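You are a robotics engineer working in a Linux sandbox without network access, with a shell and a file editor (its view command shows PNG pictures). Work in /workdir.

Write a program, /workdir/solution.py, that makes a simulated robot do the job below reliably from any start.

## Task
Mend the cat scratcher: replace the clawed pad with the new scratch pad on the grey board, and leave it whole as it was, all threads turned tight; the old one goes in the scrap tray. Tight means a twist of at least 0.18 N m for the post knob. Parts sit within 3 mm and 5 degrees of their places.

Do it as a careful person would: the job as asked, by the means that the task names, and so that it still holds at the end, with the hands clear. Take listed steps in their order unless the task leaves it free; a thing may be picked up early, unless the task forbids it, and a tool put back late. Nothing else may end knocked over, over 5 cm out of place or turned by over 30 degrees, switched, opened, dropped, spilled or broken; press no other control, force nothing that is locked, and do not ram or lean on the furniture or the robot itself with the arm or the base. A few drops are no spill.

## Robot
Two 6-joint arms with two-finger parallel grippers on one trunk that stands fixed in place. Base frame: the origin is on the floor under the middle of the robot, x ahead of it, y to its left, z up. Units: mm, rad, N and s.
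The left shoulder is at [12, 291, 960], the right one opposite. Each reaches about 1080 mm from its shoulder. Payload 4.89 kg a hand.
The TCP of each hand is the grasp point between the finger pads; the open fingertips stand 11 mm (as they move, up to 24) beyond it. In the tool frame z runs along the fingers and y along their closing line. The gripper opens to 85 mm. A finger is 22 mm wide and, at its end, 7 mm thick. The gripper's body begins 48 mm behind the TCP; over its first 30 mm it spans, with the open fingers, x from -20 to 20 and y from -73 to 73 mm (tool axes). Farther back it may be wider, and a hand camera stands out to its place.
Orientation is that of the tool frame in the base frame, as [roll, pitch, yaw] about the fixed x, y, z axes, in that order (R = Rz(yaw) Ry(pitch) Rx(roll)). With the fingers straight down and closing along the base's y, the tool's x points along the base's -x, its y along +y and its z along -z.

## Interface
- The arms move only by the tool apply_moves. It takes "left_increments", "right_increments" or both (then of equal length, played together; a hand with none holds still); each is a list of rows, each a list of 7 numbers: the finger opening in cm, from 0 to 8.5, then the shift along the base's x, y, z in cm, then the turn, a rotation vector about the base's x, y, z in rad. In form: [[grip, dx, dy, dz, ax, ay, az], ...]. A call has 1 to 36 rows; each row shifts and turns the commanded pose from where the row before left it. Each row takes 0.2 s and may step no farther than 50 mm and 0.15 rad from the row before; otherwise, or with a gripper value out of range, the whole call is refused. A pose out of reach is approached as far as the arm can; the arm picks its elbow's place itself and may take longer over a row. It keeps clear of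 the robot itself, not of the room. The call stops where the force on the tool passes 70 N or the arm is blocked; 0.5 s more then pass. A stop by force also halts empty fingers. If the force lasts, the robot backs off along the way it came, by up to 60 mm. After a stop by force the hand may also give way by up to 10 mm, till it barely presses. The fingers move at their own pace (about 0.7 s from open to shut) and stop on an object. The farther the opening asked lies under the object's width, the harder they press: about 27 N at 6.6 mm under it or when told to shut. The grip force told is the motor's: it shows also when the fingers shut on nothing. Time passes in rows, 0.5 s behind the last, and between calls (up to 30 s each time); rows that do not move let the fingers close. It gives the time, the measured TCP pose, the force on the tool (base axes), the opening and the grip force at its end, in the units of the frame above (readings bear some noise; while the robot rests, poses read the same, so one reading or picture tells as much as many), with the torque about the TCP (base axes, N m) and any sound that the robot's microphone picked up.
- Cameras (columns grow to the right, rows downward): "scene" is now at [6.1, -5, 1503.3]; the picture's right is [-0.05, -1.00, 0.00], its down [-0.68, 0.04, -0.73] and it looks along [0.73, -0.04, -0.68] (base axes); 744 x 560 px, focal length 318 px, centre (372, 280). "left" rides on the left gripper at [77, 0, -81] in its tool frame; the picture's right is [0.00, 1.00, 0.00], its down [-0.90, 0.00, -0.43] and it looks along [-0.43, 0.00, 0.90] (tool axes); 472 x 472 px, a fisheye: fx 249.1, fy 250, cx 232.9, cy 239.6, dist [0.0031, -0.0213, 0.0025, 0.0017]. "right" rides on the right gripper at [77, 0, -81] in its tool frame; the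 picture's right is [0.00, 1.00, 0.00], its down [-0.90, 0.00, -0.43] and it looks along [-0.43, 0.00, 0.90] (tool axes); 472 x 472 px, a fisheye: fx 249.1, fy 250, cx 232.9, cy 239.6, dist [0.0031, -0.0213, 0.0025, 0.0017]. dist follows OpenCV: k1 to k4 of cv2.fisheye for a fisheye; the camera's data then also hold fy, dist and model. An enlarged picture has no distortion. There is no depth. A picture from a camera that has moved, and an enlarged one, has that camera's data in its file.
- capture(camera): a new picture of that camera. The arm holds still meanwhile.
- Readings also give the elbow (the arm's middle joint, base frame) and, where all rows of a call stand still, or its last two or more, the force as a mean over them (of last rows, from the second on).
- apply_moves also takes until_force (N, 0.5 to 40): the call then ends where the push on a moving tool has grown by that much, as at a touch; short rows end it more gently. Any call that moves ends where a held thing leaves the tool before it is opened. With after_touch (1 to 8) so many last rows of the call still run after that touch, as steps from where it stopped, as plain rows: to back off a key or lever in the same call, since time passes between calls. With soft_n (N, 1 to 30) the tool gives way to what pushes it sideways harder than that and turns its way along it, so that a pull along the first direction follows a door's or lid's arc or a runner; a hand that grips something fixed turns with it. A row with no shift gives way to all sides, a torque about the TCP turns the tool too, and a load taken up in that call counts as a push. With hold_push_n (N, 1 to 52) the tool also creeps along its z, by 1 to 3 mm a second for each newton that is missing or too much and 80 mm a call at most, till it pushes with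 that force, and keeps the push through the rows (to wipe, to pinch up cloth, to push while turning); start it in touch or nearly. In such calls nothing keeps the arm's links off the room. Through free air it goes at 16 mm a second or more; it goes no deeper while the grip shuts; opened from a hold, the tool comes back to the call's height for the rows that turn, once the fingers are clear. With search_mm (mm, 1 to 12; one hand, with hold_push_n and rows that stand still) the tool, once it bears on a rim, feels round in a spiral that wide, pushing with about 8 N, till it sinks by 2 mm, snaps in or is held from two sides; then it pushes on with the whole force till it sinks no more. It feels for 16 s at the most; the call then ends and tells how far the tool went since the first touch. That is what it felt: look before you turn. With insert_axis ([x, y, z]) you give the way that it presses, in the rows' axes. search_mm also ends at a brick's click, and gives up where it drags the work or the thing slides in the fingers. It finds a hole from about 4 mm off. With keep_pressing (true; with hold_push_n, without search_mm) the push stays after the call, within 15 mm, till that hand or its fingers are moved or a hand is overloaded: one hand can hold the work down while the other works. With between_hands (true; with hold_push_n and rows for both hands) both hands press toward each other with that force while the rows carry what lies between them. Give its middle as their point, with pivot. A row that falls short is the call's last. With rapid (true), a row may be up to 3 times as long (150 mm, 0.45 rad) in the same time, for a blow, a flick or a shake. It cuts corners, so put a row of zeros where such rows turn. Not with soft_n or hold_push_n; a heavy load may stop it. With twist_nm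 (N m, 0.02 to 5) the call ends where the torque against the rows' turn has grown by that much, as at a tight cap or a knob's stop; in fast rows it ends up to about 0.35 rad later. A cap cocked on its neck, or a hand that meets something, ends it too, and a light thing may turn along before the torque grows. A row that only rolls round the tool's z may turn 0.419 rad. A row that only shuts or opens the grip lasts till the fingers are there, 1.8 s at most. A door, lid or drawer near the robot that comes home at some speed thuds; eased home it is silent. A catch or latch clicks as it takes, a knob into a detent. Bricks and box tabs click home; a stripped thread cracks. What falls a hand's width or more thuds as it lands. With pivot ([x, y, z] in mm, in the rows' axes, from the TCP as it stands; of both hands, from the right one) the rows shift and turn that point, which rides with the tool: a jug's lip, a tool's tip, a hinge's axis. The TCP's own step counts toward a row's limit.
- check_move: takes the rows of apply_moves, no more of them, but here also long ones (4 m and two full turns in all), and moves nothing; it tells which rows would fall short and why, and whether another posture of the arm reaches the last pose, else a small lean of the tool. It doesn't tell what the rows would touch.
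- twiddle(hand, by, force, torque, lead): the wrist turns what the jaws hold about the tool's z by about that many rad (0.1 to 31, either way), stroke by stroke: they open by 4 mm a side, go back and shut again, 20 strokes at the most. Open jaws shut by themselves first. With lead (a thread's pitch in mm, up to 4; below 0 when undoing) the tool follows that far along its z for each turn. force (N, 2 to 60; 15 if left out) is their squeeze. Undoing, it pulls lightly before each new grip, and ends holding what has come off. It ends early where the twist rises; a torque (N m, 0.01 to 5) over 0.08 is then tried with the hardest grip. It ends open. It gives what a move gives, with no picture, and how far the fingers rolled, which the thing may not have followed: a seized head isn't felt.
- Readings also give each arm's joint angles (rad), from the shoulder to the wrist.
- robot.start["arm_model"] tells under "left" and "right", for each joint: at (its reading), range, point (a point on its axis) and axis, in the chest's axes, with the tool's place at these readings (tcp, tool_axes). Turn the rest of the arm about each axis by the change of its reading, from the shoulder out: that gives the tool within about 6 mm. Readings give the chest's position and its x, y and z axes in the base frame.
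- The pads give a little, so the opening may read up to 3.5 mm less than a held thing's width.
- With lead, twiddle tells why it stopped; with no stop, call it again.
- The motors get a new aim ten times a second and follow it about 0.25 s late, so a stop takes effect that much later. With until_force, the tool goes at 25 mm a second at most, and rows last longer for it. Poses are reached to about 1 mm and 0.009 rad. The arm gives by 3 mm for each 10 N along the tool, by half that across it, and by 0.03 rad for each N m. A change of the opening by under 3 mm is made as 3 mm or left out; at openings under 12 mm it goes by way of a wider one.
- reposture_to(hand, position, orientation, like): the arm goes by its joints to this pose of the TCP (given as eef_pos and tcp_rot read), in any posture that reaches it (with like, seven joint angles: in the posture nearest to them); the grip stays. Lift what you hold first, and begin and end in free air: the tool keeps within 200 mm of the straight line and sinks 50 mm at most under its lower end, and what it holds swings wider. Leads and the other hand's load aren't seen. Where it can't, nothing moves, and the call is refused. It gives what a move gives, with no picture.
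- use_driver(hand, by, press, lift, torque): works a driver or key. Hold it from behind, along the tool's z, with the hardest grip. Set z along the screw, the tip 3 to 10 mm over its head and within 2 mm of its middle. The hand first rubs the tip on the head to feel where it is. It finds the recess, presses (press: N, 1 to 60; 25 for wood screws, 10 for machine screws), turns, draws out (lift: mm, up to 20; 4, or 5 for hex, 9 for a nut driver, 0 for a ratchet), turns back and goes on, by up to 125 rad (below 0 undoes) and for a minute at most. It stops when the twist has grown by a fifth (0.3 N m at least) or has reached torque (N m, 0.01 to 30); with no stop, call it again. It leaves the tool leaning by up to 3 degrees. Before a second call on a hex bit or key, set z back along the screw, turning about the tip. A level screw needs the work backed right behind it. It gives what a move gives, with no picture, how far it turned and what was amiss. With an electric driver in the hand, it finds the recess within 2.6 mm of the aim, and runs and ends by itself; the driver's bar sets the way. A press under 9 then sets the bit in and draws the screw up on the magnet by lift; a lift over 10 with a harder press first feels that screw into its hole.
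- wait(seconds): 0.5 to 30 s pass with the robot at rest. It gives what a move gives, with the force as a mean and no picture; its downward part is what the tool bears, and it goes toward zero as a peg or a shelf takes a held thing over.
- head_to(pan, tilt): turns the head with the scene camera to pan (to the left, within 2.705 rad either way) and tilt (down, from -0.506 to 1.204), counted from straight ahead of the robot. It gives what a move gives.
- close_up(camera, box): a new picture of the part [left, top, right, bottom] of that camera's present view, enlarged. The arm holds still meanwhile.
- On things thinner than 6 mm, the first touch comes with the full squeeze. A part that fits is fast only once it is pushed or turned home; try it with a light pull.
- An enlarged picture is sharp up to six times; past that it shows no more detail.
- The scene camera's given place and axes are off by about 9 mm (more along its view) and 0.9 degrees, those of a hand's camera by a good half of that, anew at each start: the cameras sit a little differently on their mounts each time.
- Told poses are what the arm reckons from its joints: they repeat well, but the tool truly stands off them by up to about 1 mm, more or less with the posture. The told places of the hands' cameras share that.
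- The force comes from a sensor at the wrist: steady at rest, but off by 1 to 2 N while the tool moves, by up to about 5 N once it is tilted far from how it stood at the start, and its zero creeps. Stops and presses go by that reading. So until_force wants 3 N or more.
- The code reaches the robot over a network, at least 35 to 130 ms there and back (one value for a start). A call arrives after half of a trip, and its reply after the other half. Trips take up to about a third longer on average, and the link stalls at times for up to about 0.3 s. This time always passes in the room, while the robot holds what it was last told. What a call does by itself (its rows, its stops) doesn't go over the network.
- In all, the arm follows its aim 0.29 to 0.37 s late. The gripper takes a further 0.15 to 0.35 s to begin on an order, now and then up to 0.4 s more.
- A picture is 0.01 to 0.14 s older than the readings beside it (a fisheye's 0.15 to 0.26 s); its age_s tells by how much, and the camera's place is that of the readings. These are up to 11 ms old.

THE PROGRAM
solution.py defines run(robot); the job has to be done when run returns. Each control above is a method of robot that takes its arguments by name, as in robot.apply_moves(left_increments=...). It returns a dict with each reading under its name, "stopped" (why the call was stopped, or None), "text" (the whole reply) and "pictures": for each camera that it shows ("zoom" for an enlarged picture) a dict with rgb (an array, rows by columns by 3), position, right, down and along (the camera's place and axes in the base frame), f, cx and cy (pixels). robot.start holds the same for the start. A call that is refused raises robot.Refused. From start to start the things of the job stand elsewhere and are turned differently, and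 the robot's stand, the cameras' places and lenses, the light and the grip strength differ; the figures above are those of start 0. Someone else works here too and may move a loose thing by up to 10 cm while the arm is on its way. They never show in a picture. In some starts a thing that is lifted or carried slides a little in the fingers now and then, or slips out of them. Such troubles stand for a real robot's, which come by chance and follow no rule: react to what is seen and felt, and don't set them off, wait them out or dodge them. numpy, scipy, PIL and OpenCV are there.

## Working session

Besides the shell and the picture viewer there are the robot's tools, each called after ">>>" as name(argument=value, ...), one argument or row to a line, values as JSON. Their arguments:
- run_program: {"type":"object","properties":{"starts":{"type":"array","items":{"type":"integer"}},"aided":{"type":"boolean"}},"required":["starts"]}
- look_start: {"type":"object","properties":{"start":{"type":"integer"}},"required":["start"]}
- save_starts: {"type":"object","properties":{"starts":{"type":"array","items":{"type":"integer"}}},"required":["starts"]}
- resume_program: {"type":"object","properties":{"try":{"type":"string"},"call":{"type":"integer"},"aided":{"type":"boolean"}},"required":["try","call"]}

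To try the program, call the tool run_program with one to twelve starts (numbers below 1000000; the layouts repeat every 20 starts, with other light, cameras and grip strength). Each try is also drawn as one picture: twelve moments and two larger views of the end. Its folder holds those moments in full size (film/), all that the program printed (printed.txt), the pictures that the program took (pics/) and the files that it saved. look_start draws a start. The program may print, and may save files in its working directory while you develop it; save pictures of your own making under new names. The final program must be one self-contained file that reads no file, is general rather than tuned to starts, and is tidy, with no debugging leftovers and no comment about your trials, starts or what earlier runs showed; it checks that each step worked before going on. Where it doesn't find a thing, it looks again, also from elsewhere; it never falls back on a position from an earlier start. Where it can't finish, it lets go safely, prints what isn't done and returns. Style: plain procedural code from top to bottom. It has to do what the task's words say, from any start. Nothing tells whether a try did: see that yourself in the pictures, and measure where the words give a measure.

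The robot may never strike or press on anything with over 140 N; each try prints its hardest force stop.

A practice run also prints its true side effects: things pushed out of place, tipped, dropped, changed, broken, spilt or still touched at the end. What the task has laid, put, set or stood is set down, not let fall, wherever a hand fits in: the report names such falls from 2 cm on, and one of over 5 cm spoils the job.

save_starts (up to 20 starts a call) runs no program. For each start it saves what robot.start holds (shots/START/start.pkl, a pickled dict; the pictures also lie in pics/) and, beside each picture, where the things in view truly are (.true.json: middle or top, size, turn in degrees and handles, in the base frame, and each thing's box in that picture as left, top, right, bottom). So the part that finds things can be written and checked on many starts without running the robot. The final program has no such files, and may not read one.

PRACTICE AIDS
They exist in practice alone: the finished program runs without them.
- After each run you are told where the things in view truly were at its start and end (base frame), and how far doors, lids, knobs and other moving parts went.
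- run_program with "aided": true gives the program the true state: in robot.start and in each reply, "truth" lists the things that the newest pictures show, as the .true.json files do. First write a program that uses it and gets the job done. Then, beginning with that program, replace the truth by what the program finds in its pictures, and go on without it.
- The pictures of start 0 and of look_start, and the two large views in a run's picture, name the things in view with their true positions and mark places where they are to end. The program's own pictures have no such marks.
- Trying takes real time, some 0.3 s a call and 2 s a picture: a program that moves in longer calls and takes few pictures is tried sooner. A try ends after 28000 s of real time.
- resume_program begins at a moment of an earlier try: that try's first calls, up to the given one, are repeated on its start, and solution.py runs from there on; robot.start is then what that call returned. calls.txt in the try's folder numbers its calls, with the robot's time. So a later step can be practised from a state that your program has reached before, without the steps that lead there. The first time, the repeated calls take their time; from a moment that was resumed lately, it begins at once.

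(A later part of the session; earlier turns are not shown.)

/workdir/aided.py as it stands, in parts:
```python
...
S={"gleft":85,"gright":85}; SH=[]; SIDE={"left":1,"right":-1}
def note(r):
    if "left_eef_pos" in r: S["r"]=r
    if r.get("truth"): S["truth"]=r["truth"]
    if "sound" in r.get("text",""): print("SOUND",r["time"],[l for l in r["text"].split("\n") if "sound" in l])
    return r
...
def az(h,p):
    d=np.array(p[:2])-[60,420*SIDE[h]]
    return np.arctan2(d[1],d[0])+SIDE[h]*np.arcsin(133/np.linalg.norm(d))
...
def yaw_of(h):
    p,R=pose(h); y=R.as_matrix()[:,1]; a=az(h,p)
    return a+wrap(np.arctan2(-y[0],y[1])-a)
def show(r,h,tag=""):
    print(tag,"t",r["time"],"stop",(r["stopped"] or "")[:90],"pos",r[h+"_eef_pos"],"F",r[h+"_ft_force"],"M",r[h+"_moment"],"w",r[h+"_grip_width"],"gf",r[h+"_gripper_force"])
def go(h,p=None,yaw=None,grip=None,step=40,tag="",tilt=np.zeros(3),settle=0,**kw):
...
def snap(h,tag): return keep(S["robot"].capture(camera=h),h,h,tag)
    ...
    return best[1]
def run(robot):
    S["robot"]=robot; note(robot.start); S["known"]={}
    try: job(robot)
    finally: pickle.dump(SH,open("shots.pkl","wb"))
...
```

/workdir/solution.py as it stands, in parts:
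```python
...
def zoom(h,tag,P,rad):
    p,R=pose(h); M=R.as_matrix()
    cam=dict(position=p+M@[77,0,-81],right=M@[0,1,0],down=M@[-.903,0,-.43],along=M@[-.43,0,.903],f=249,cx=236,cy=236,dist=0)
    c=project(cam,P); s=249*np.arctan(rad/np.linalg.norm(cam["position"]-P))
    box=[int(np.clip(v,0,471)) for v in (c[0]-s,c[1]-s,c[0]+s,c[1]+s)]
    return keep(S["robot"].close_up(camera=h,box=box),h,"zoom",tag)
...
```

>>> run_program(
  starts=[1,5],
  aided=true,
)

```text
start 1: the program ran to its end; ended at 726 s after 228 calls; force stops 0; side effects: none; picture: runs/009_start1/film.png
truly, at the start (base frame, mm): scratcher base middle [831.0, 51.0, 844.0], turned -78.0 degrees; scratch pad middle [831.0, 51.0, 785.0], turned -138.0 degrees; scratch pad middle [831.0, 51.0, 815.0], turned -48.0 degrees; scratch pad middle [831.0, 51.0, 845.0], turned -138.0 degrees; scratch pad middle [832.0, -317.0, 761.0], turned -66.0 degrees; scratch pad middle [831.0, 51.0, 905.0], turned -148.0 degrees; post collar middle [831.0, 51.0, 927.0], turned -78.0 degrees; post knob middle [831.0, 51.0, 949.0], turned -78.0 degrees; clawed pad middle [831.0, 51.0, 875.0], turned -58.0 degrees; scrap top [822.0, 335.0, 744.0], turned -55.0 degrees
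truly, at the end (base frame, mm): scratcher base middle [831.0, 51.0, 844.0], turned -76.0 degrees; scratch pad middle [831.0, 52.0, 785.0], turned -137.0 degrees; scratch pad middle [831.0, 52.0, 815.0], turned -47.0 degrees; scratch pad middle [831.0, 52.0, 845.0], turned -137.0 degrees; scratch pad middle [831.0, 52.0, 875.0], turned 123.0 degrees; scratch pad middle [831.0, 51.0, 905.0], turned -147.0 degrees; post collar middle [831.0, 52.0, 927.0], turned -76.0 degrees; post knob middle [831.0, 51.0, 949.0], turned -138.0 degrees; clawed pad middle [823.0, 335.0, 759.0], turned -146.0 degrees; scrap top [822.0, 335.0, 744.0], turned -55.0 degrees
] tilt 0 w 37.5
      held post knob t 503.8 tcp [650.  90. 990.] in tool [ 0.6 -0.1 10.6] tilt 0 w 37.5
      held post knob t 506.0 tcp [ 848.  106. 1001.] in tool [ 0.7  0.3 10.6] tilt 0 w 37.5
      held post knob t 507.9 tcp [ 830.   51. 1000.] in tool [ 1.1 -0.5 11. ] tilt 0 w 37.5
      held post knob t 509.4 tcp [832.  52. 995.] in tool [ 0.2 -0.3 11.2] tilt 0 w 37.5
   trim 0 [0.1 0.1 0.2]
mount post knob t 512.3 stop stopped in row 9 (left hand): the force on the tool changed by as much as was asked; the c pos [831.7, 51.2, 967.5] F [0.8, -0.3, 1.3] M [-0.05, 0.05, 0.05] w 37.5 gf 27.6
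      held post knob t 512.3 tcp [832.  51. 968.] in tool [ 0.9  0.6 10.5] tilt 0 w 37.5
   trim 2 [ 0.6 -0.7  0.3]
do up t 587.5 stop  pos [830.9, 51.5, 965.6] F [1.2, -0.1, 0.3] M [-0.01, 0.17, 0.02] w 56.5 gf 0.2
do up t 654.6 stop  pos [830.7, 51.5, 962.2] F [0.5, 0.6, 0.7] M [-0.09, 0.06, 0.03] w 55.2 gf 0.0
do up t 693.2 stop the twist at the wrist rose to the torque asked for pos [830.5, 51.3, 961.7] F [0.0, 0.7, 0.3] M [-0.1, -0.01, 0.03] w 55.2 gf 0.1
regrip t 697.5 stop  pos [830.5, 51.4, 961.7] F [0.2, 1.2, 1.1] M [-0.28, -0.04, -0.04] w 37.5 gf 28.1
[('scratcher base', -76.0), ('post knob', -115.0)]
press t 699.1 stop  pos [830.4, 51.4, 961.6] F [0.4, 0.8, 5.7] M [-0.07, 0.1, 0.01] w 37.5 gf 27.6
  tq 0.372 [-0.01, 0.08, 0.09] [0.5, 0.4, 5.9] [('scratcher base', -76.0), ('post knob', -116.0)]
  tq 0.337 [0.04, -0.03, 0.09] [0.0, -0.4, 5.8] [('scratcher base', -76.0), ('post knob', -118.0)]
  tq 0.294 [0.01, 0.09, 0.08] [0.9, 0.2, 6.1] [('scratcher base', -76.0), ('post knob', -120.0)]
  tq 0.252 [-0.18, 0.02, 0.11] [-0.1, 1.4, 7.2] [('scratcher base', -76.0), ('post knob', -122.0)]
  tq 0.212 [-0.21, -0.02, 0.07] [0.3, 1.2, 5.4] [('scratcher base', -76.0), ('post knob', -124.0)]
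  tq 0.172 [0.02, 0.07, 0.08] [0.5, -0.2, 6.3] [('scratcher base', -76.0), ('post knob', -126.0)]
  tq 0.133 [-0.09, 0.0, 0.1] [0.3, 0.6, 5.8] [('scratcher base', -76.0), ('post knob', -129.0)]
  tq 0.095 [0.01, 0.12, 0.12] [0.7, 0.0, 6.1] [('scratcher base', -76.0), ('post knob', -131.0)]
  tq 0.053 [-0.03, 0.03, 0.15] [0.4, 0.4, 6.2] [('scratcher base', -76.0), ('post knob', -133.0)]
  tq 0.014 [-0.07, 0.06, 0.24] [0.9, 0.7, 4.7] [('scratcher base', -76.0), ('post knob', -135.0)]
  tq -0.023 [-0.08, -0.02, 0.29] [0.2, 0.4, 4.2] [('scratcher base', -76.0), ('post knob', -136.0)]
  tq -0.058 [-0.02, 0.05, 0.36] [0.4, -0.1, 4.2] [('scratcher base', -76.0), ('post knob', -138.0)]

start 5: the program ran to its end; ended at 687 s after 224 calls; force stops 0; side effects: none; picture: runs/009_start5/film.png
truly, at the start (base frame, mm): scratcher base middle [839.0, -136.0, 844.0], turned -87.0 degrees; scratch pad middle [839.0, -136.0, 785.0], turned -147.0 degrees; scratch pad middle [839.0, -136.0, 815.0], turned -57.0 degrees; scratch pad middle [839.0, -136.0, 845.0], turned -147.0 degrees; scratch pad middle [731.0, -379.0, 761.0], turned -135.0 degrees; scratch pad middle [839.0, -136.0, 905.0], turned -157.0 degrees; post collar middle [839.0, -136.0, 927.0], turned -87.0 degrees; post knob middle [839.0, -136.0, 949.0], turned -87.0 degrees; clawed pad middle [839.0, -136.0, 875.0], turned -67.0 degrees; scrap top [825.0, 287.0, 744.0], turned -125.0 degrees; grey board middle [799.0, -381.0, 743.0], turned -80.0 degrees
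truly, at the end (base frame, mm): scratcher base middle [839.0, -136.0, 844.0], turned -88.0 degrees; scratch pad middle [839.0, -135.0, 785.0], turned -149.0 degrees; scratch pad middle [839.0, -136.0, 815.0], turned -60.0 degrees; scratch pad middle [839.0, -136.0, 845.0], turned -150.0 degrees; scratch pad middle [839.0, -137.0, 875.0], turned 110.0 degrees; scratch pad middle [838.0, -137.0, 905.0], turned -159.0 degrees; post collar middle [840.0, -137.0, 927.0], turned -99.0 degrees; post knob middle [839.0, -136.0, 949.0], turned -143.0 degrees; clawed pad middle [826.0, 287.0, 759.0], turned -35.0 degrees; scrap top [825.0, 287.0, 744.0], turned -125.0 degrees
truly, parts that move: gift box left front ear turns from 90 (shut) to 0 (open) degrees: -0 at the start, -0 to -0 on the way, -0 at the end; gift box front wall turns from 90 (shut) to 0 (open) degrees: -0 at the start, -0 to -0 on the way, -0 at the end
.] [ 839.1 -136.2  962.3] right_joint angles: [0.188, 0.878, 0.0, 0.763, 1.642, 1.574, -0.007]
right_elbow: [380.0, -352.1, 1231.9]
right joints allow a turn about the tool's z of: [2.967, -2.967]
chest position: [-0.1, 0.0, 959.9]
chest axes: [[1.0, 0.0, 0.0], [0.0, 1.0, 0.0], [0.0, 0.0, 1.0]]
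head pan, tilt: [0.002, 0.752]
   trim 0 [ 0.1 -0.2 -5.7]
do up t 549.0 stop  pos [839.0, -136.3, 958.4] F [0.2, 0.7, -0.3] M [-0.1, 0.05, 0.0] w 54.7 gf 0.1
do up t 616.8 stop  pos [838.4, -136.6, 957.4] F [0.2, 0.7, 0.2] M [-0.1, 0.02, 0.0] w 55.2 gf 0.1
do up t 655.8 stop the twist at the wrist rose to the torque asked for pos [839.6, -135.9, 957.7] F [0.5, 0.7, 0.2] M [-0.1, 0.09, -0.01] w 55.2 gf 0.1
regrip t 658.9 stop  pos [839.7, -135.9, 957.7] F [-0.7, 1.3, 0.2] M [-0.08, 0.15, 0.01] w 37.7 gf 28.8
[('scratcher base', -88.0), ('post knob', -122.0)]
press t 660.3 stop  pos [839.7, -135.9, 957.7] F [-1.2, 0.9, 5.3] M [-0.14, 0.04, -0.04] w 37.7 gf 28.8
SHORT right [ 839.6 -135.9  954.7] [ 839.7 -135.9  957.7] oint angles: [0.187, 0.883, 0.0, 0.764, 1.646, 1.571, -0.695]
right_elbow: [380.9, -351.9, 1230.0]
right joints allow a turn about the tool's z of: [3.665, -2.269]
chest position: [-0.3, 0.0, 959.9]
chest axes: [[1.0, 0.0, 0.0002], [0.0, 1.0, 0.0], [-0.0002, 0.0, 1.0]]
head pan, tilt: [0.002, 0.752]
  tq 0.849 [-0.14, 0.06, 0.05] [-0.7, 0.8, 5.1] [('scratcher base', -88.0), ('post knob', -124.0)]
  tq 0.81 [-0.08, 0.17, 0.06] [0.2, 0.7, 5.5] [('scratcher base', -88.0), ('post knob', -126.0)]
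  tq 0.767 [-0.15, 0.15, 0.09] [0.1, 1.1, 5.2] [('scratcher base', -88.0), ('post knob', -128.0)]
  tq 0.728 [-0.21, -0.01, 0.07] [-1.0, 1.2, 4.9] [('scratcher base', -88.0), ('post knob', -130.0)]
  tq 0.69 [-0.16, 0.02, 0.02] [-1.3, 1.0, 5.3] [('scratcher base', -88.0), ('post knob', -132.0)]
  tq 0.646 [-0.12, 0.04, 0.05] [-0.7, 0.9, 5.8] [('scratcher base', -88.0), ('post knob', -134.0)]
  tq 0.613 [-0.13, 0.11, 0.04] [0.0, 1.0, 5.7] [('scratcher base', -88.0), ('post knob', -136.0)]
  tq 0.566 [-0.12, 0.11, 0.09] [0.1, 1.3, 6.0] [('scratcher base', -88.0), ('post knob', -136.0)]
  tq 0.533 [-0.17, 0.17, 0.11] [0.1, 1.1, 5.9] [('scratcher base', -88.0), ('post knob', -137.0)]
  tq 0.49 [-0.11, 0.15, 0.07] [0.1, 0.7, 5.7] [('scratcher base', -88.0), ('post knob', -139.0)]
  tq 0.449 [-0.31, 0.08, 0.14] [0.2, 1.4, 5.1] [('scratcher base', -88.0), ('post knob', -141.0)]
  tq 0.411 [-0.27, 0.06, 0.1] [0.1, 1.0, 5.2] [('scratcher base', -88.0), ('post knob', -143.0)]
```

```bash
cd /workdir; ls runs; cat runs/*_start1/printed.txt | cut -c1-230
```

```text
002_start0
003_start0
004_start0
005_start0
006_start0
007_start0
008_start0
009_start1
009_start5
main left {'scratch pad': array([690, 440]), 'post collar': array([670, -50]), 'post knob': array([650,  90])}
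   trim 2 [ 0.7 -0.5  0. ]
undo t 139.3 stop  pos [830.8, 51.5, 963.4] F [0.0, -0.1, -0.1] M [0.01, 0.02, 0.02] w 56.8 gf 0.0
undo t 206.5 stop  pos [831.2, 51.6, 966.3] F [0.3, -0.4, 1.0] M [0.04, 0.05, 0.0] w 56.8 gf 0.1
undo t 269.9 stop it has come off its thread and is still held pos [830.6, 51.2, 974.0] F [0.4, 0.2, 0.0] M [-0.03, 0.07, 0.0] w 37.5 gf 27.6
      held post knob t 271.7 tcp [ 831.   51. 1000.] in tool [ 0.2  0.1 12.3] tilt 0 w 37.5
      held post knob t 271.7 tcp [ 831.   51. 1000.] in tool [ 0.2  0.1 12.3] tilt 0 w 37.5
      held post knob t 276.5 tcp [651.  89. 992.] in tool [-0.1 -0.  12.7] tilt 1 w 37.5
      held post knob t 278.9 tcp [650.  90. 790.] in tool [-0.1 -0.2 13.2] tilt 1 w 37.5
      held post knob t 278.9 tcp [650.  90. 790.] in tool [-0.1 -0.2 13.2] tilt 1 w 37.5
set post knob t 281.9 stop stopped in row 11 (left hand): the force on the tool changed by as much as was asked; the  pos [650.3, 90.2, 767.8] F [0.2, 0.0, 0.9] M [0.0, 0.0, 0.01] w 37.5 gf 27.5
      held post knob t 281.9 tcp [650.  90. 768.] in tool [ 0.2 -0.2 11.8] tilt 0 w 37.5
grip post collar t 292.5 stop  pos [831.4, 51.8, 945.0] F [0.0, -0.6, 1.0] M [0.08, -0.05, 0.03] w 52.0 gf 28.1
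      held post collar t 294.7 tcp [830.  52. 984.] in tool [ 0.4  0.  17.4] tilt 0 w 52.0
      held post collar t 294.7 tcp [830.  52. 984.] in tool [ 0.4  0.  17.4] tilt 0 w 52.0
      held post collar t 296.7 tcp [670. -50. 990.] in tool [-0.1 -0.2 18. ] tilt 1 w 52.0
      held post collar t 299.1 tcp [670. -50. 789.] in tool [ 0.4  0.  18.1] tilt 0 w 52.0
      held post collar t 299.1 tcp [670. -50. 789.] in tool [ 0.4  0.  18.1] tilt 0 w 52.0
set post collar t 302.0 stop stopped in row 11 (left hand): the force on the tool changed by as much as was asked; the  pos [670.3, -50.3, 764.8] F [0.4, 1.0, 0.7] M [-0.14, 0.07, 0.0] w 52.0 gf 27.7
      held post collar t 302.0 tcp [670. -50. 765.] in tool [-0.5  0.6 17.8] tilt 0 w 52.0
grip scratch pad t 315.4 stop  pos [801.2, 33.8, 915.7] F [0.5, 0.0, 1.7] M [0.03, 0.11, 0.01] w 52.8 gf 28.0
      held scratch pad t 318.1 tcp [801.  34. 985.] in tool [34.7  0.1 10.1] tilt 0 w 52.8
      held scratch pad t 318.1 tcp [801.  34. 985.] in tool [34.7  0.1 10.1] tilt 0 w 52.8
      held scratch pad t 322.9 tcp [725. 441. 989.] in tool [35.2  0.3 11. ] tilt 0 w 52.8
      held scratch pad t 325.1 tcp [725. 440. 790.] in tool [34.4  0.1 10.5] tilt 0 w 52.8
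      held scratch pad t 325.1 tcp [725. 440. 790.] in tool [34.4  0.1 10.5] tilt 0 w 52.8
set scratch pad t 328.3 stop stopped in row 12 (left hand): the force on the tool changed by as much as was asked; the  pos [725.5, 440.2, 765.9] F [1.0, 0.2, 0.2] M [0.01, 0.08, 0.02] w 52.8 gf 28.3
      held scratch pad t 328.3 tcp [726. 440. 766.] in tool [34.5 -0.2 10.8] tilt 0 w 52.8
grip clawed pad t 341.7 stop  pos [813.5, 81.1, 886.4] F [0.3, 1.0, 1.1] M [-0.07, 0.05, 0.03] w 53.2 gf 27.8
      held clawed pad t 344.9 tcp [812.  82. 986.] in tool [34.3  0.4 11.5] tilt 0 w 53.2
      held clawed pad t 344.9 tcp [812.  82. 986.] in tool [35.1  0.9 11.5] tilt 0 w 53.2
      held clawed pad t 348.1 tcp [850. 355. 989.] in tool [35.2  0.9 11.1] tilt 1 w 53.2
      held clawed pad t 350.4 tcp [851. 355. 796.] in tool [34.9  0.2 11.7] tilt 0 w 53.2
      held clawed pad t 350.4 tcp [851. 355. 796.] in tool [34.9  0.2 11.7] tilt 0 w 53.2
set clawed pad t 353.4 stop stopped in row 11 (left hand): the force on the tool changed by as much as was asked; the  pos [851.4, 355.0, 770.6] F [0.1, 0.8, 2.2] M [-0.17, 0.09, 0.02] w 53.2 gf 27.3
      held clawed pad t 353.4 tcp [851. 355. 771.] in tool [34.7 -0.3 11.7] tilt 0 w 53.2
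grip scratch pad t 372.9 stop  pos [845.7, -349.3, 772.0] F [-0.1, 0.6, 1.9] M [-0.06, 0.0, 0.01] w 52.8 gf 27.8
      held scratch pad t 375.1 tcp [ 846. -349.  821.] in tool [34.8 -0.3 10.5] tilt 0 w 52.8
      held scratch pad t 375.1 tcp [ 846. -349.  821.] in tool [34.8 -0.3 10.5] tilt 0 w 52.8
      held scratch pad t 377.1 tcp [ 847. -349.  990.] in tool [35.   0.1 10.6] tilt 1 w 52.8
      held scratch pad t 379.4 tcp [ 650. -185.  990.] in tool [35.4 -0.2 11. ] tilt 0 w 52.8
      held scratch pad t 381.6 tcp [ 650. -185.  791.] in tool [35.1  0.5 10.7] tilt 0 w 52.8
      held scratch pad t 381.6 tcp [ 650. -185.  791.] in tool [35.1  0.5 10.7] tilt 0 w 52.8
set scratch pad t 384.6 stop stopped in row 11 (right hand): the force on the tool changed by as much as was asked; the pos [649.7, -185.1, 766.0] F [-0.2, -0.2, 1.2] M [-0.01, 0.01, 0.03] w 52.8 gf 27.4
      held scratch pad t 384.6 tcp [ 650. -185.  766.] in tool [35.1  0.3 11.1] tilt 0 w 52.8
grip scratch pad t 404.7 stop  pos [649.9, -185.1, 765.4] F [0.4, 0.9, 1.4] M [-0.11, 0.11, 0.02] w 52.8 gf 27.8
      held scratch pad t 406.9 tcp [ 650. -185.  815.] in tool [35.3 -0.  10.1] tilt 0 w 52.8
      held scratch pad t 406.9 tcp [ 650. -185.  815.] in tool [35.3 -0.  10.1] tilt 0 w 52.8
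      held scratch pad t 408.9 tcp [ 650. -185.  990.] in tool [35.8  0.3 10.2] tilt 0 w 52.8
      held scratch pad t 415.5 tcp [744.  39. 990.] in tool [35.5  0.3 10.3] tilt 0 w 52.8
      held scratch pad t 417.6 tcp [812.  82. 990.] in tool [35.9  0.5  9.9] tilt 0 w 52.8
      held scratch pad t 419.0 tcp [812.  82. 984.] in tool [35.8  0.1 10.5] tilt 0 w 52.8
   trim 0 [ 0.  -0.1 -0.5]
mount scratch pad t 425.4 stop stopped in row 27 (left hand): the force on the tool changed by as much as was asked; the  pos [811.8, 82.2, 885.3] F [0.0, 0.8, 1.9] M [-0.08, 0.08, 0.03] w 52.8 gf 28.1
      held scratch pad t 425.4 tcp [812.  82. 885.] in tool [35.8 -0.5 10.3] tilt 0 w 52.8
grip scratch pad t 439.9 stop  pos [726.3, 439.8, 766.2] F [-0.3, -0.3, 0.8] M [0.02, 0.0, 0.03] w 52.8 gf 27.5
      held scratch pad t 442.1 tcp [726. 440. 816.] in tool [36.2  0.3 11.4] tilt 0 w 52.8
      held scratch pad t 442.1 tcp [726. 440. 816.] in tool [36.2  0.3 11.4] tilt 0 w 52.8
      held scratch pad t 444.1 tcp [726. 440. 990.] in tool [36.   0.5 11.6] tilt 0 w 52.8
      held scratch pad t 449.1 tcp [758. 102. 990.] in tool [35.7  0.4 11.5] tilt 1 w 52.8
      held scratch pad t 451.3 tcp [801.  34. 989.] in tool [35.8 -0.3 10.5] tilt 0 w 52.8
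      held scratch pad t 452.6 tcp [802.  33. 986.] in tool [35.9  0.3 11.2] tilt 0 w 52.8
      held scratch pad t 453.9 tcp [800.  33. 985.] in tool [35.9  0.1 10.5] tilt 0 w 52.8
   trim 1 [-0.2  0.2 -0.3]
mount scratch pad t 458.7 stop stopped in row 19 (left hand): the force on the tool changed by as much as was asked; the  pos [800.5, 32.3, 915.9] F [0.1, 0.5, 1.8] M [-0.07, 0.06, 0.03] w 52.8 gf 28.0
      held scratch pad t 458.7 tcp [800.  32. 916.] in tool [35.8  0.2 10.9] tilt 0 w 52.8
grip post collar t 472.9 stop  pos [670.3, -50.2, 764.3] F [-0.3, 1.2, 1.9] M [-0.15, -0.04, 0.02] w 52.0 gf 28.0
      held post collar t 475.1 tcp [670. -50. 806.] in tool [-0.1  0.3 17.1] tilt 0 w 52.0
      held post collar t 475.1 tcp [670. -50. 806.] in tool [-0.1  0.3 17.1] tilt 0 w 52.0
      held post collar t 477.1 tcp [670. -50. 991.] in tool [-0.3 -0.2 16.6] tilt 0 w 52.0
      held post collar t 479.5 tcp [846. 105. 990.] in tool [-0.5  0.1 16.5] tilt 0 w 52.0
      held post collar t 481.4 tcp [831.  51. 990.] in tool [ 0.2 -0.2 17.1] tilt 0 w 52.0
      held post collar t 482.9 tcp [831.  53. 985.] in tool [ 0.2 -0.7 16.6] tilt 0 w 52.0
      held post collar t 484.2 tcp [831.  52. 985.] in tool [ 0.1 -0.5 16.6] tilt 0 w 52.0
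   trim 1 [ 0.   0.3 -0.4]
mount post collar t 487.4 stop  pos [831.1, 51.7, 943.9] F [-1.4, 1.5, 8.7] M [-0.11, 0.04, 0.04] w 52.0 gf 28.1
SHORT left [831.3  52.5 937.6] [831.1  51.7 943.9] int angles: [-0.841, -0.304, 0.0, 2.037, 1.735, 1.573, -0.342]
right_elbow: [-18.9, -321.0, 1365.9]
left joints allow a turn about the tool's z of: [2.967, -2.967]
chest position: [-0.3, -0.1, 960.1]
chest axes: [[1.0, 0.0, 0.0003], [0.0, 1.0, 0.0], [-0.0003, 0.0, 1.0]]
head pan, tilt: [0.002, 0.75]
      held post collar t 487.4 tcp [831.  52. 944.] in tool [ 0.3  0.2 16.9] tilt 0 w 52.0
SHORT left [831.1  51.7 990. ] [830.9  51.6 984.3] ight_joint angles: [-0.841, -0.304, 0.0, 2.037, 1.735, 1.573, -0.342]
right_elbow: [-18.9, -321.0, 1365.9]
left joints allow a turn about the tool's z of: [2.967, -2.967]
chest position: [-0.1, -0.1, 960.1]
chest axes: [[1.0, 0.0, 0.0], [0.0, 1.0, 0.0], [0.0, 0.0, 1.0]]
head pan, tilt: [0.002, 0.75]
grip post knob t 499.5 stop  pos [650.3, 90.1, 766.2] F [0.3, 0.2, 2.0] M [-0.05, 0.0, 0.04] w 37.5 gf 27.7
      held post knob t 501.8 tcp [650.  90. 815.] in tool [ 0.2 -0.1 11.1] tilt 0 w 37.5
      held post knob t 501.8 tcp [650.  90. 815.] in tool [ 0.2 -0.1 11.1] tilt 0 w 37.5
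      held post knob t 503.8 tcp [650.  90. 990.] in tool [ 0.6 -0.1 10.6] tilt 0 w 37.5
      held post knob t 506.0 tcp [ 848.  106. 1001.] in tool [ 0.7  0.3 10.6] tilt 0 w 37.5
      held post knob t 507.9 tcp [ 830.   51. 1000.] in tool [ 1.1 -0.5 11. ] tilt 0 w 37.5
      held post knob t 509.4 tcp [832.  52. 995.] in tool [ 0.2 -0.3 11.2] tilt 0 w 37.5
   trim 0 [0.1 0.1 0.2]
mount post knob t 512.3 stop stopped in row 9 (left hand): the force on the tool changed by as much as was asked; the c pos [831.7, 51.2, 967.5] F [0.8, -0.3, 1.3] M [-0.05, 0.05, 0.05] w 37.5 gf 27.6
      held post knob t 512.3 tcp [832.  51. 968.] in tool [ 0.9  0.6 10.5] tilt 0 w 37.5
   trim 2 [ 0.6 -0.7  0.3]
do up t 587.5 stop  pos [830.9, 51.5, 965.6] F [1.2, -0.1, 0.3] M [-0.01, 0.17, 0.02] w 56.5 gf 0.2
do up t 654.6 stop  pos [830.7, 51.5, 962.2] F [0.5, 0.6, 0.7] M [-0.09, 0.06, 0.03] w 55.2 gf 0.0
do up t 693.2 stop the twist at the wrist rose to the torque asked for pos [830.5, 51.3, 961.7] F [0.0, 0.7, 0.3] M [-0.1, -0.01, 0.03] w 55.2 gf 0.1
regrip t 697.5 stop  pos [830.5, 51.4, 961.7] F [0.2, 1.2, 1.1] M [-0.28, -0.04, -0.04] w 37.5 gf 28.1
[('scratcher base', -76.0), ('post knob', -115.0)]
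press t 699.1 stop  pos [830.4, 51.4, 961.6] F [0.4, 0.8, 5.7] M [-0.07, 0.1, 0.01] w 37.5 gf 27.6
  tq 0.372 [-0.01, 0.08, 0.09] [0.5, 0.4, 5.9] [('scratcher base', -76.0), ('post knob', -116.0)]
  tq 0.337 [0.04, -0.03, 0.09] [0.0, -0.4, 5.8] [('scratcher base', -76.0), ('post knob', -118.0)]
  tq 0.294 [0.01, 0.09, 0.08] [0.9, 0.2, 6.1] [('scratcher base', -76.0), ('post knob', -120.0)]
  tq 0.252 [-0.18, 0.02, 0.11] [-0.1, 1.4, 7.2] [('scratcher base', -76.0), ('post knob', -122.0)]
  tq 0.212 [-0.21, -0.02, 0.07] [0.3, 1.2, 5.4] [('scratcher base', -76.0), ('post knob', -124.0)]
  tq 0.172 [0.02, 0.07, 0.08] [0.5, -0.2, 6.3] [('scratcher base', -76.0), ('post knob', -126.0)]
  tq 0.133 [-0.09, 0.0, 0.1] [0.3, 0.6, 5.8] [('scratcher base', -76.0), ('post knob', -129.0)]
  tq 0.095 [0.01, 0.12, 0.12] [0.7, 0.0, 6.1] [('scratcher base', -76.0), ('post knob', -131.0)]
  tq 0.053 [-0.03, 0.03, 0.15] [0.4, 0.4, 6.2] [('scratcher base', -76.0), ('post knob', -133.0)]
  tq 0.014 [-0.07, 0.06, 0.24] [0.9, 0.7, 4.7] [('scratcher base', -76.0), ('post knob', -135.0)]
  tq -0.023 [-0.08, -0.02, 0.29] [0.2, 0.4, 4.2] [('scratcher base', -76.0), ('post knob', -136.0)]
  tq -0.058 [-0.02, 0.05, 0.36] [0.4, -0.1, 4.2] [('scratcher base', -76.0), ('post knob', -138.0)]
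```

```bash
cd /workdir; ls -la --time-style=full-iso runs/009_start1 runs/009_start5 | cut -c24-; grep -E "MOVED|SOUND|SEARCH|undo|mount|trim" runs/009_start5/printed.txt | cut -c1-200; grep -E "held" runs/009_start5/printed.txt | awk '{print}' | sed 's/.*held //' | cut -c1-100 | awk 'NR%6==0'; grep -n twiddle runs/009_start5/calls.txt
python3 - <<'EOF'
src=open('/workdir/aided.py').read()
src=src[:src.index('def run(robot):')]
src+='''
import time
def run(robot):
    S["robot"]=robot; note(robot.start); h="right"; T=time.time()
    def tk(): return [(t["name"][-4:],t["centre"][2],t["yaw"]) for t in S["truth"] if t["name"] in("post knob","scratcher base","post collar")]
    def lap(tag): print("   WALL",tag,round(time.time()-T,1),"sim",S["r"]["time"])
    note(robot.wait(seconds=0.5)); lap("wait")
    snap(h,"x"); lap("snap")
    p=np.array([839.2,-136,967.]); a=az(h,p); go(h,p,a,grip=58); lap("go")
    for k in range(9):
        p=np.array([839.2,-136,967.-1.1*k])
        go(h,p,a,grip=56); 
        note(robot.apply_moves(right_increments=[[5.6,0,0,0,0,0,0.4]]*7)); lap("back")
        r=note(robot.apply_moves(right_increments=[[2.4,0,0,0,0,0,0]]*2)); show(r,h,"grip"); lap("grip")
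        if k<6:
            r=note(robot.apply_moves(right_increments=[[2.4,0,0,-0.008,0,0,-0.4]]*14,twist_nm=0.15)); show(r,h,"stroke"); print(yaw_of(h),tk()); lap("stroke")
        else:
            for i in range(28):
                r=note(robot.apply_moves(right_increments=[[2.4,0,0,-0.004,0,0,-0.2]]+[[2.4,0,0,0,0,0,0]]*2,twist_nm=0.2)); print(round(yaw_of(h),2),r["stopped"],r[h+"_moment"],r[h+"_ft_force"],tk())
                if r["stopped"]: break
            lap("fine")
        if r["stopped"] and k>=5: break
        note(robot.apply_moves(right_increments=[[5.6,0,0,0,0,0,0]]))
        note(robot.apply_moves(right_increments=[[5.6,0,0,0,0,0,0.4]]*7))
    for i in range(12):
        r=note(robot.apply_moves(right_increments=[[2.4,0,0,0,0,0,-0.04]]+[[2.4,0,0,0,0,0,0]]*3)); print(round(yaw_of(h),2),r["stopped"],r[h+"_moment"],r[h+"_ft_force"],tk())
    lap("end")
'''
open('/workdir/solution.py','w').write(src)
EOF
```

```text
nt     4096 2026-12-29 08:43:00.026732375 +0000 .
nt     4096 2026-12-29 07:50:22.002581401 +0000 ..
nt     4997 1970-01-01 00:00:00.000000000 +0000 calls.txt
nt     4096 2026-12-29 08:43:00.006732374 +0000 film
nt  1601656 1970-01-01 00:00:00.000000000 +0000 film.png
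nt     4096 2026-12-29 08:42:36.280395039 +0000 pics
nt    11263 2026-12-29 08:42:25.086411449 +0000 printed.txt
nt 25282226 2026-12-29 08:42:39.854731410 +0000 shots.pkl
nt    11889 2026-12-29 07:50:21.675446601 +0000 solution.py



nt     4096 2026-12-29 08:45:52.854740637 +0000 .
nt     4096 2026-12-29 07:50:22.002581401 +0000 ..
nt     4903 1970-01-01 00:00:00.000000000 +0000 calls.txt
nt     4096 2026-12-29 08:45:52.830740636 +0000 film
nt  1582260 1970-01-01 00:00:00.000000000 +0000 film.png
nt     4096 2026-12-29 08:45:32.627960887 +0000 pics
nt    13245 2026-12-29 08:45:10.392900594 +0000 printed.txt
nt 23887949 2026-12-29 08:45:35.698739817 +0000 shots.pkl
nt    11889 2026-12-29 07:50:22.005461173 +0000 solution.py
   trim 0 [ 0.  -0.2  0.4]
undo t 133.9 stop  pos [838.9, -136.2, 963.4] F [0.3, 0.6, -0.2] M [-0.08, 0.06, 0.0] w 56.0 gf 0.1
undo t 199.9 stop  pos [839.1, -136.5, 966.4] F [0.3, 0.4, 0.0] M [-0.06, 0.05, -0.01] w 55.2 gf 0.1
undo t 262.2 stop it has come off its thread and is still held pos [838.5, -136.2, 973.5] F [0.0, 0.7, -0.7] M [-0.09, 0.03, -0.01] w 37.7 gf 28.4
   trim 0 [0.  0.3 0.1]
mount scratch pad t 400.9 stop  pos [853.3, -167.4, 886.7] F [-0.4, -2.9, 7.6] M [0.19, 0.17, 0.06] w 52.8 gf 28.6
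   trim 0 [-0.1  0.2  0. ]
mount scratch pad t 427.3 stop  pos [872.3, -122.3, 917.1] F [1.0, 0.9, 6.7] M [-0.27, 0.35, 0.01] w 52.8 gf 28.6
   trim 0 [0.  0.3 0.1]
mount post collar t 451.6 stop  pos [839.1, -135.9, 944.1] F [-1.5, 0.5, 9.0] M [-0.2, 0.02, -0.01] w 50.4 gf 28.7
   trim 2 [-0.   0.1 -0.7]
mount post knob t 476.7 stop  pos [839.0, -136.4, 968.2] F [-1.8, 0.4, 9.3] M [-0.14, 0.1, 0.01] w 37.7 gf 29.2
   trim 0 [ 0.1 -0.2 -5.7]
post knob t 270.7 tcp [660. -80. 790.] in tool [ 0.2 -0.5 11.5] tilt 2 w 37.7
post collar t 290.1 tcp [ 661. -200.  790.] in tool [ 0.7 -0.1 17.5] tilt 0 w 51.2
scratch pad t 310.3 tcp [746.  50. 791.] in tool [35.8 -0.9 11.8] tilt 0 w 53.2
clawed pad t 332.9 tcp [641. 145. 791.] in tool [34.9 -0.9 12.2] tilt 1 w 52.8
clawed pad t 364.0 tcp [854. 266. 794.] in tool [34.5 -0.  12.7] tilt 2 w 52.8
scratch pad t 391.9 tcp [ 780. -200.  990.] in tool [34.7 -0.3 15.8] tilt 4 w 52.8
scratch pad t 417.7 tcp [744.  51. 990.] in tool [36.1 -0.1 11.4] tilt 0 w 52.8
post collar t 441.2 tcp [ 659. -200.  806.] in tool [ 0.4 -0.3 17.3] tilt 0 w 51.2
post knob t 465.1 tcp [660. -79. 815.] in tool [ 0.7  0.3 11.6] tilt 0 w 37.7
post knob t 473.2 tcp [ 840. -136.  995.] in tool [ 0.7  0.2 11.4] tilt 0 w 37.7
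33:33 133.9 s twiddle
34:34 199.9 s twiddle
35:35 262.2 s twiddle
202:202 549.0 s twiddle
203:203 616.8 s twiddle
204:204 655.8 s twiddle
```

```bash
cd /workdir; grep -E "held" runs/009_start5/printed.txt | grep -E "t 3[789]|t 40" | cut -c7-110
python3 - <<'EOF'
s=open('/workdir/solution.py').read()
s=s.replace('p=np.array([839.2,-136,967.]); a=az(h,p); go(h,p,a,grip=58); lap("go")',
 '''S["gright"]=25; go(h,[722.3,-62.4,985],0); go(h,[722.3,-62.4,985],0); lap("free"); go(h,[722.3,-62.4,955],0,step=2,until_force=5); lap("touch"); go(h,grip=58)
    p=np.array([727.5,-62.4,967.]); a=az(h,p); go(h,p,a,grip=58); lap("go")''').replace("839.2,-136,967.-1.1*k","727.5,-62.4,967.-1.1*k")
s=s.replace('snap(h,"x"); lap("snap")','snap(h,"x"); lap("snap"); zoom(h,"x",np.array([728,-63,950.]),40); lap("zoom"); snap("scene","s"); lap("scene"); note(robot.wait(seconds=5)); lap("wait5")')
open('/workdir/solution.py','w').write(s)
EOF
```

```text
held scratch pad t 386.1 tcp [ 756. -355.  820.] in tool [34.5  0.4 12.4] tilt 0 w 52.8
held scratch pad t 386.1 tcp [ 756. -355.  820.] in tool [34.5  0.4 12.4] tilt 0 w 52.8
held scratch pad t 388.0 tcp [ 756. -353.  990.] in tool [34.2  0.7 12.6] tilt 1 w 52.8
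held scratch pad t 391.9 tcp [ 780. -200.  990.] in tool [34.7 -0.3 15.8] tilt 4 w 52.8
held scratch pad t 393.7 tcp [ 852. -168.  990.] in tool [34.6 -0.8 14.9] tilt 5 w 52.8
held scratch pad t 394.9 tcp [ 853. -167.  985.] in tool [35.2 -0.4 15. ] tilt 4 w 52.8
held scratch pad t 400.9 tcp [ 853. -167.  887.] in tool [34.4 -0.7 12. ] tilt 0 w 52.8
```

>>> resume_program(
  try="007_start0",
  call=126,
  aided=true,
)

```text
start 0: the program ran to its end; ended at 565 s after 95 calls; force stops 0; side effects: cs knob is still touched; picture: runs/010_start0/film.png
truly, at the start (base frame, mm): scratcher base middle [728.0, -63.0, 844.0], turned -88.0 degrees; scratch pad middle [728.0, -63.0, 785.0], turned -148.0 degrees; scratch pad middle [728.0, -63.0, 815.0], turned -58.0 degrees; scratch pad middle [728.0, -63.0, 845.0], turned -148.0 degrees; scratch pad middle [838.0, -358.0, 761.0], turned -72.0 degrees; scratch pad middle [728.0, -63.0, 905.0], turned -158.0 degrees; post collar middle [728.0, -63.0, 927.0], turned -88.0 degrees; post knob middle [728.0, -63.0, 949.0], turned -88.0 degrees; clawed pad middle [728.0, -63.0, 875.0], turned -68.0 degrees; scrap top [744.0, 232.0, 744.0], turned -102.0 degrees
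truly, at the end (base frame, mm): scratcher base middle [728.0, -63.0, 844.0], turned -125.0 degrees; scratch pad middle [729.0, -63.0, 785.0], turned 174.0 degrees; scratch pad middle [729.0, -63.0, 815.0], turned -96.0 degrees; scratch pad middle [729.0, -63.0, 845.0], turned 174.0 degrees; scratch pad middle [728.0, -64.0, 875.0], turned -104.0 degrees; scratch pad middle [729.0, -62.0, 905.0], turned 164.0 degrees; post collar middle [729.0, -64.0, 927.0], turned -121.0 degrees; post knob middle [728.0, -63.0, 949.0], turned -153.0 degrees; clawed pad middle [745.0, 231.0, 759.0], turned 168.0 degrees; scrap top [744.0, 232.0, 744.0], turned -102.0 degrees; scrap tray middle [744.0, 232.0, 757.0], turned -102.0 degrees; scratcher leaflet middle [1081.0, -66.0, 873.0], turned -83.0 degrees; grey board middle [795.0, -380.0, 743.0], turned -105.0 degrees
.0), ('llar', 927.0, -89.0), ('knob', 949.0, -109.0)]
-1.87 None [0.0, -0.16, 0.33] [-1.7, -0.6, 0.2] [('base', 844.0, -97.0), ('llar', 927.0, -93.0), ('knob', 949.0, -117.0)]
-2.08 None [0.03, -0.13, 0.14] [-0.4, -0.1, -3.0] [('base', 844.0, -103.0), ('llar', 927.0, -99.0), ('knob', 949.0, -123.0)]
-2.28 None [-0.11, -0.18, 0.14] [-1.1, -0.1, -2.9] [('base', 844.0, -111.0), ('llar', 927.0, -107.0), ('knob', 949.0, -131.0)]
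-2.48 None [0.02, -0.12, 0.1] [-1.5, 0.6, -1.5] [('base', 844.0, -116.0), ('llar', 927.0, -111.0), ('knob', 949.0, -135.0)]
   WALL fine 841.9 sim 536.8
   WALL back 852.6 sim 544.0
grip t 545.7 stop  pos [727.6, -61.9, 959.9] F [0.3, 2.2, 0.9] M [0.06, 0.0, -0.02] w 37.3 gf 26.9
   WALL grip 863.4 sim 545.7
2.94 stopped in row 3 (right hand): the torque grew by the amount asked; the commanded pose is now the measured one [0.07, 0.03, -0.31] [-0.4, -1.2, 0.3] [('base', 844.0, -118.0), ('llar', 927.0, -114.0), ('knob', 949.0, -145.0)]
   WALL fine 873.2 sim 546.8
2.92 None [0.04, -0.13, 0.38] [-0.5, -0.1, 0.2] [('base', 844.0, -118.0), ('llar', 927.0, -114.0), ('knob', 949.0, -146.0)]
2.88 None [0.1, -0.11, 0.46] [-0.4, -0.4, 0.0] [('base', 844.0, -120.0), ('llar', 927.0, -115.0), ('knob', 949.0, -147.0)]
2.84 None [0.3, -0.21, 0.13] [-3.1, 1.2, 0.1] [('base', 844.0, -122.0), ('llar', 927.0, -117.0), ('knob', 949.0, -149.0)]
2.8 None [-0.19, 0.07, 0.21] [-1.2, -0.5, 0.8] [('base', 844.0, -123.0), ('llar', 927.0, -119.0), ('knob', 949.0, -151.0)]
2.76 None [-0.01, 0.06, 0.23] [-2.3, -0.7, 1.8] [('base', 844.0, -124.0), ('llar', 927.0, -120.0), ('knob', 949.0, -152.0)]
2.73 None [-0.1, 0.03, 0.33] [0.0, 0.1, 0.4] [('base', 844.0, -125.0), ('llar', 927.0, -121.0), ('knob', 949.0, -153.0)]
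2.68 None [0.07, -0.13, 0.34] [0.2, 0.2, 0.2] [('base', 844.0, -125.0), ('llar', 927.0, -121.0), ('knob', 949.0, -153.0)]
2.64 None [-0.1, -0.03, 0.29] [-0.3, 0.2, 0.3] [('base', 844.0, -125.0), ('llar', 927.0, -121.0), ('knob', 949.0, -153.0)]
2.6 None [-0.14, 0.01, 0.23] [-0.9, 1.1, 0.3] [('base', 844.0, -125.0), ('llar', 927.0, -121.0), ('knob', 949.0, -153.0)]
2.56 None [0.13, -0.17, 0.22] [-0.6, -0.4, 0.1] [('base', 844.0, -125.0), ('llar', 927.0, -121.0), ('knob', 949.0, -153.0)]
2.52 None [-0.13, 0.0, 0.18] [-0.3, 0.2, 0.1] [('base', 844.0, -125.0), ('llar', 927.0, -121.0), ('knob', 949.0, -153.0)]
2.48 None [0.08, -0.05, 0.09] [-1.2, -0.6, 1.4] [('base', 844.0, -125.0), ('llar', 927.0, -121.0), ('knob', 949.0, -153.0)]
   WALL end 1046.7 sim 564.5
```

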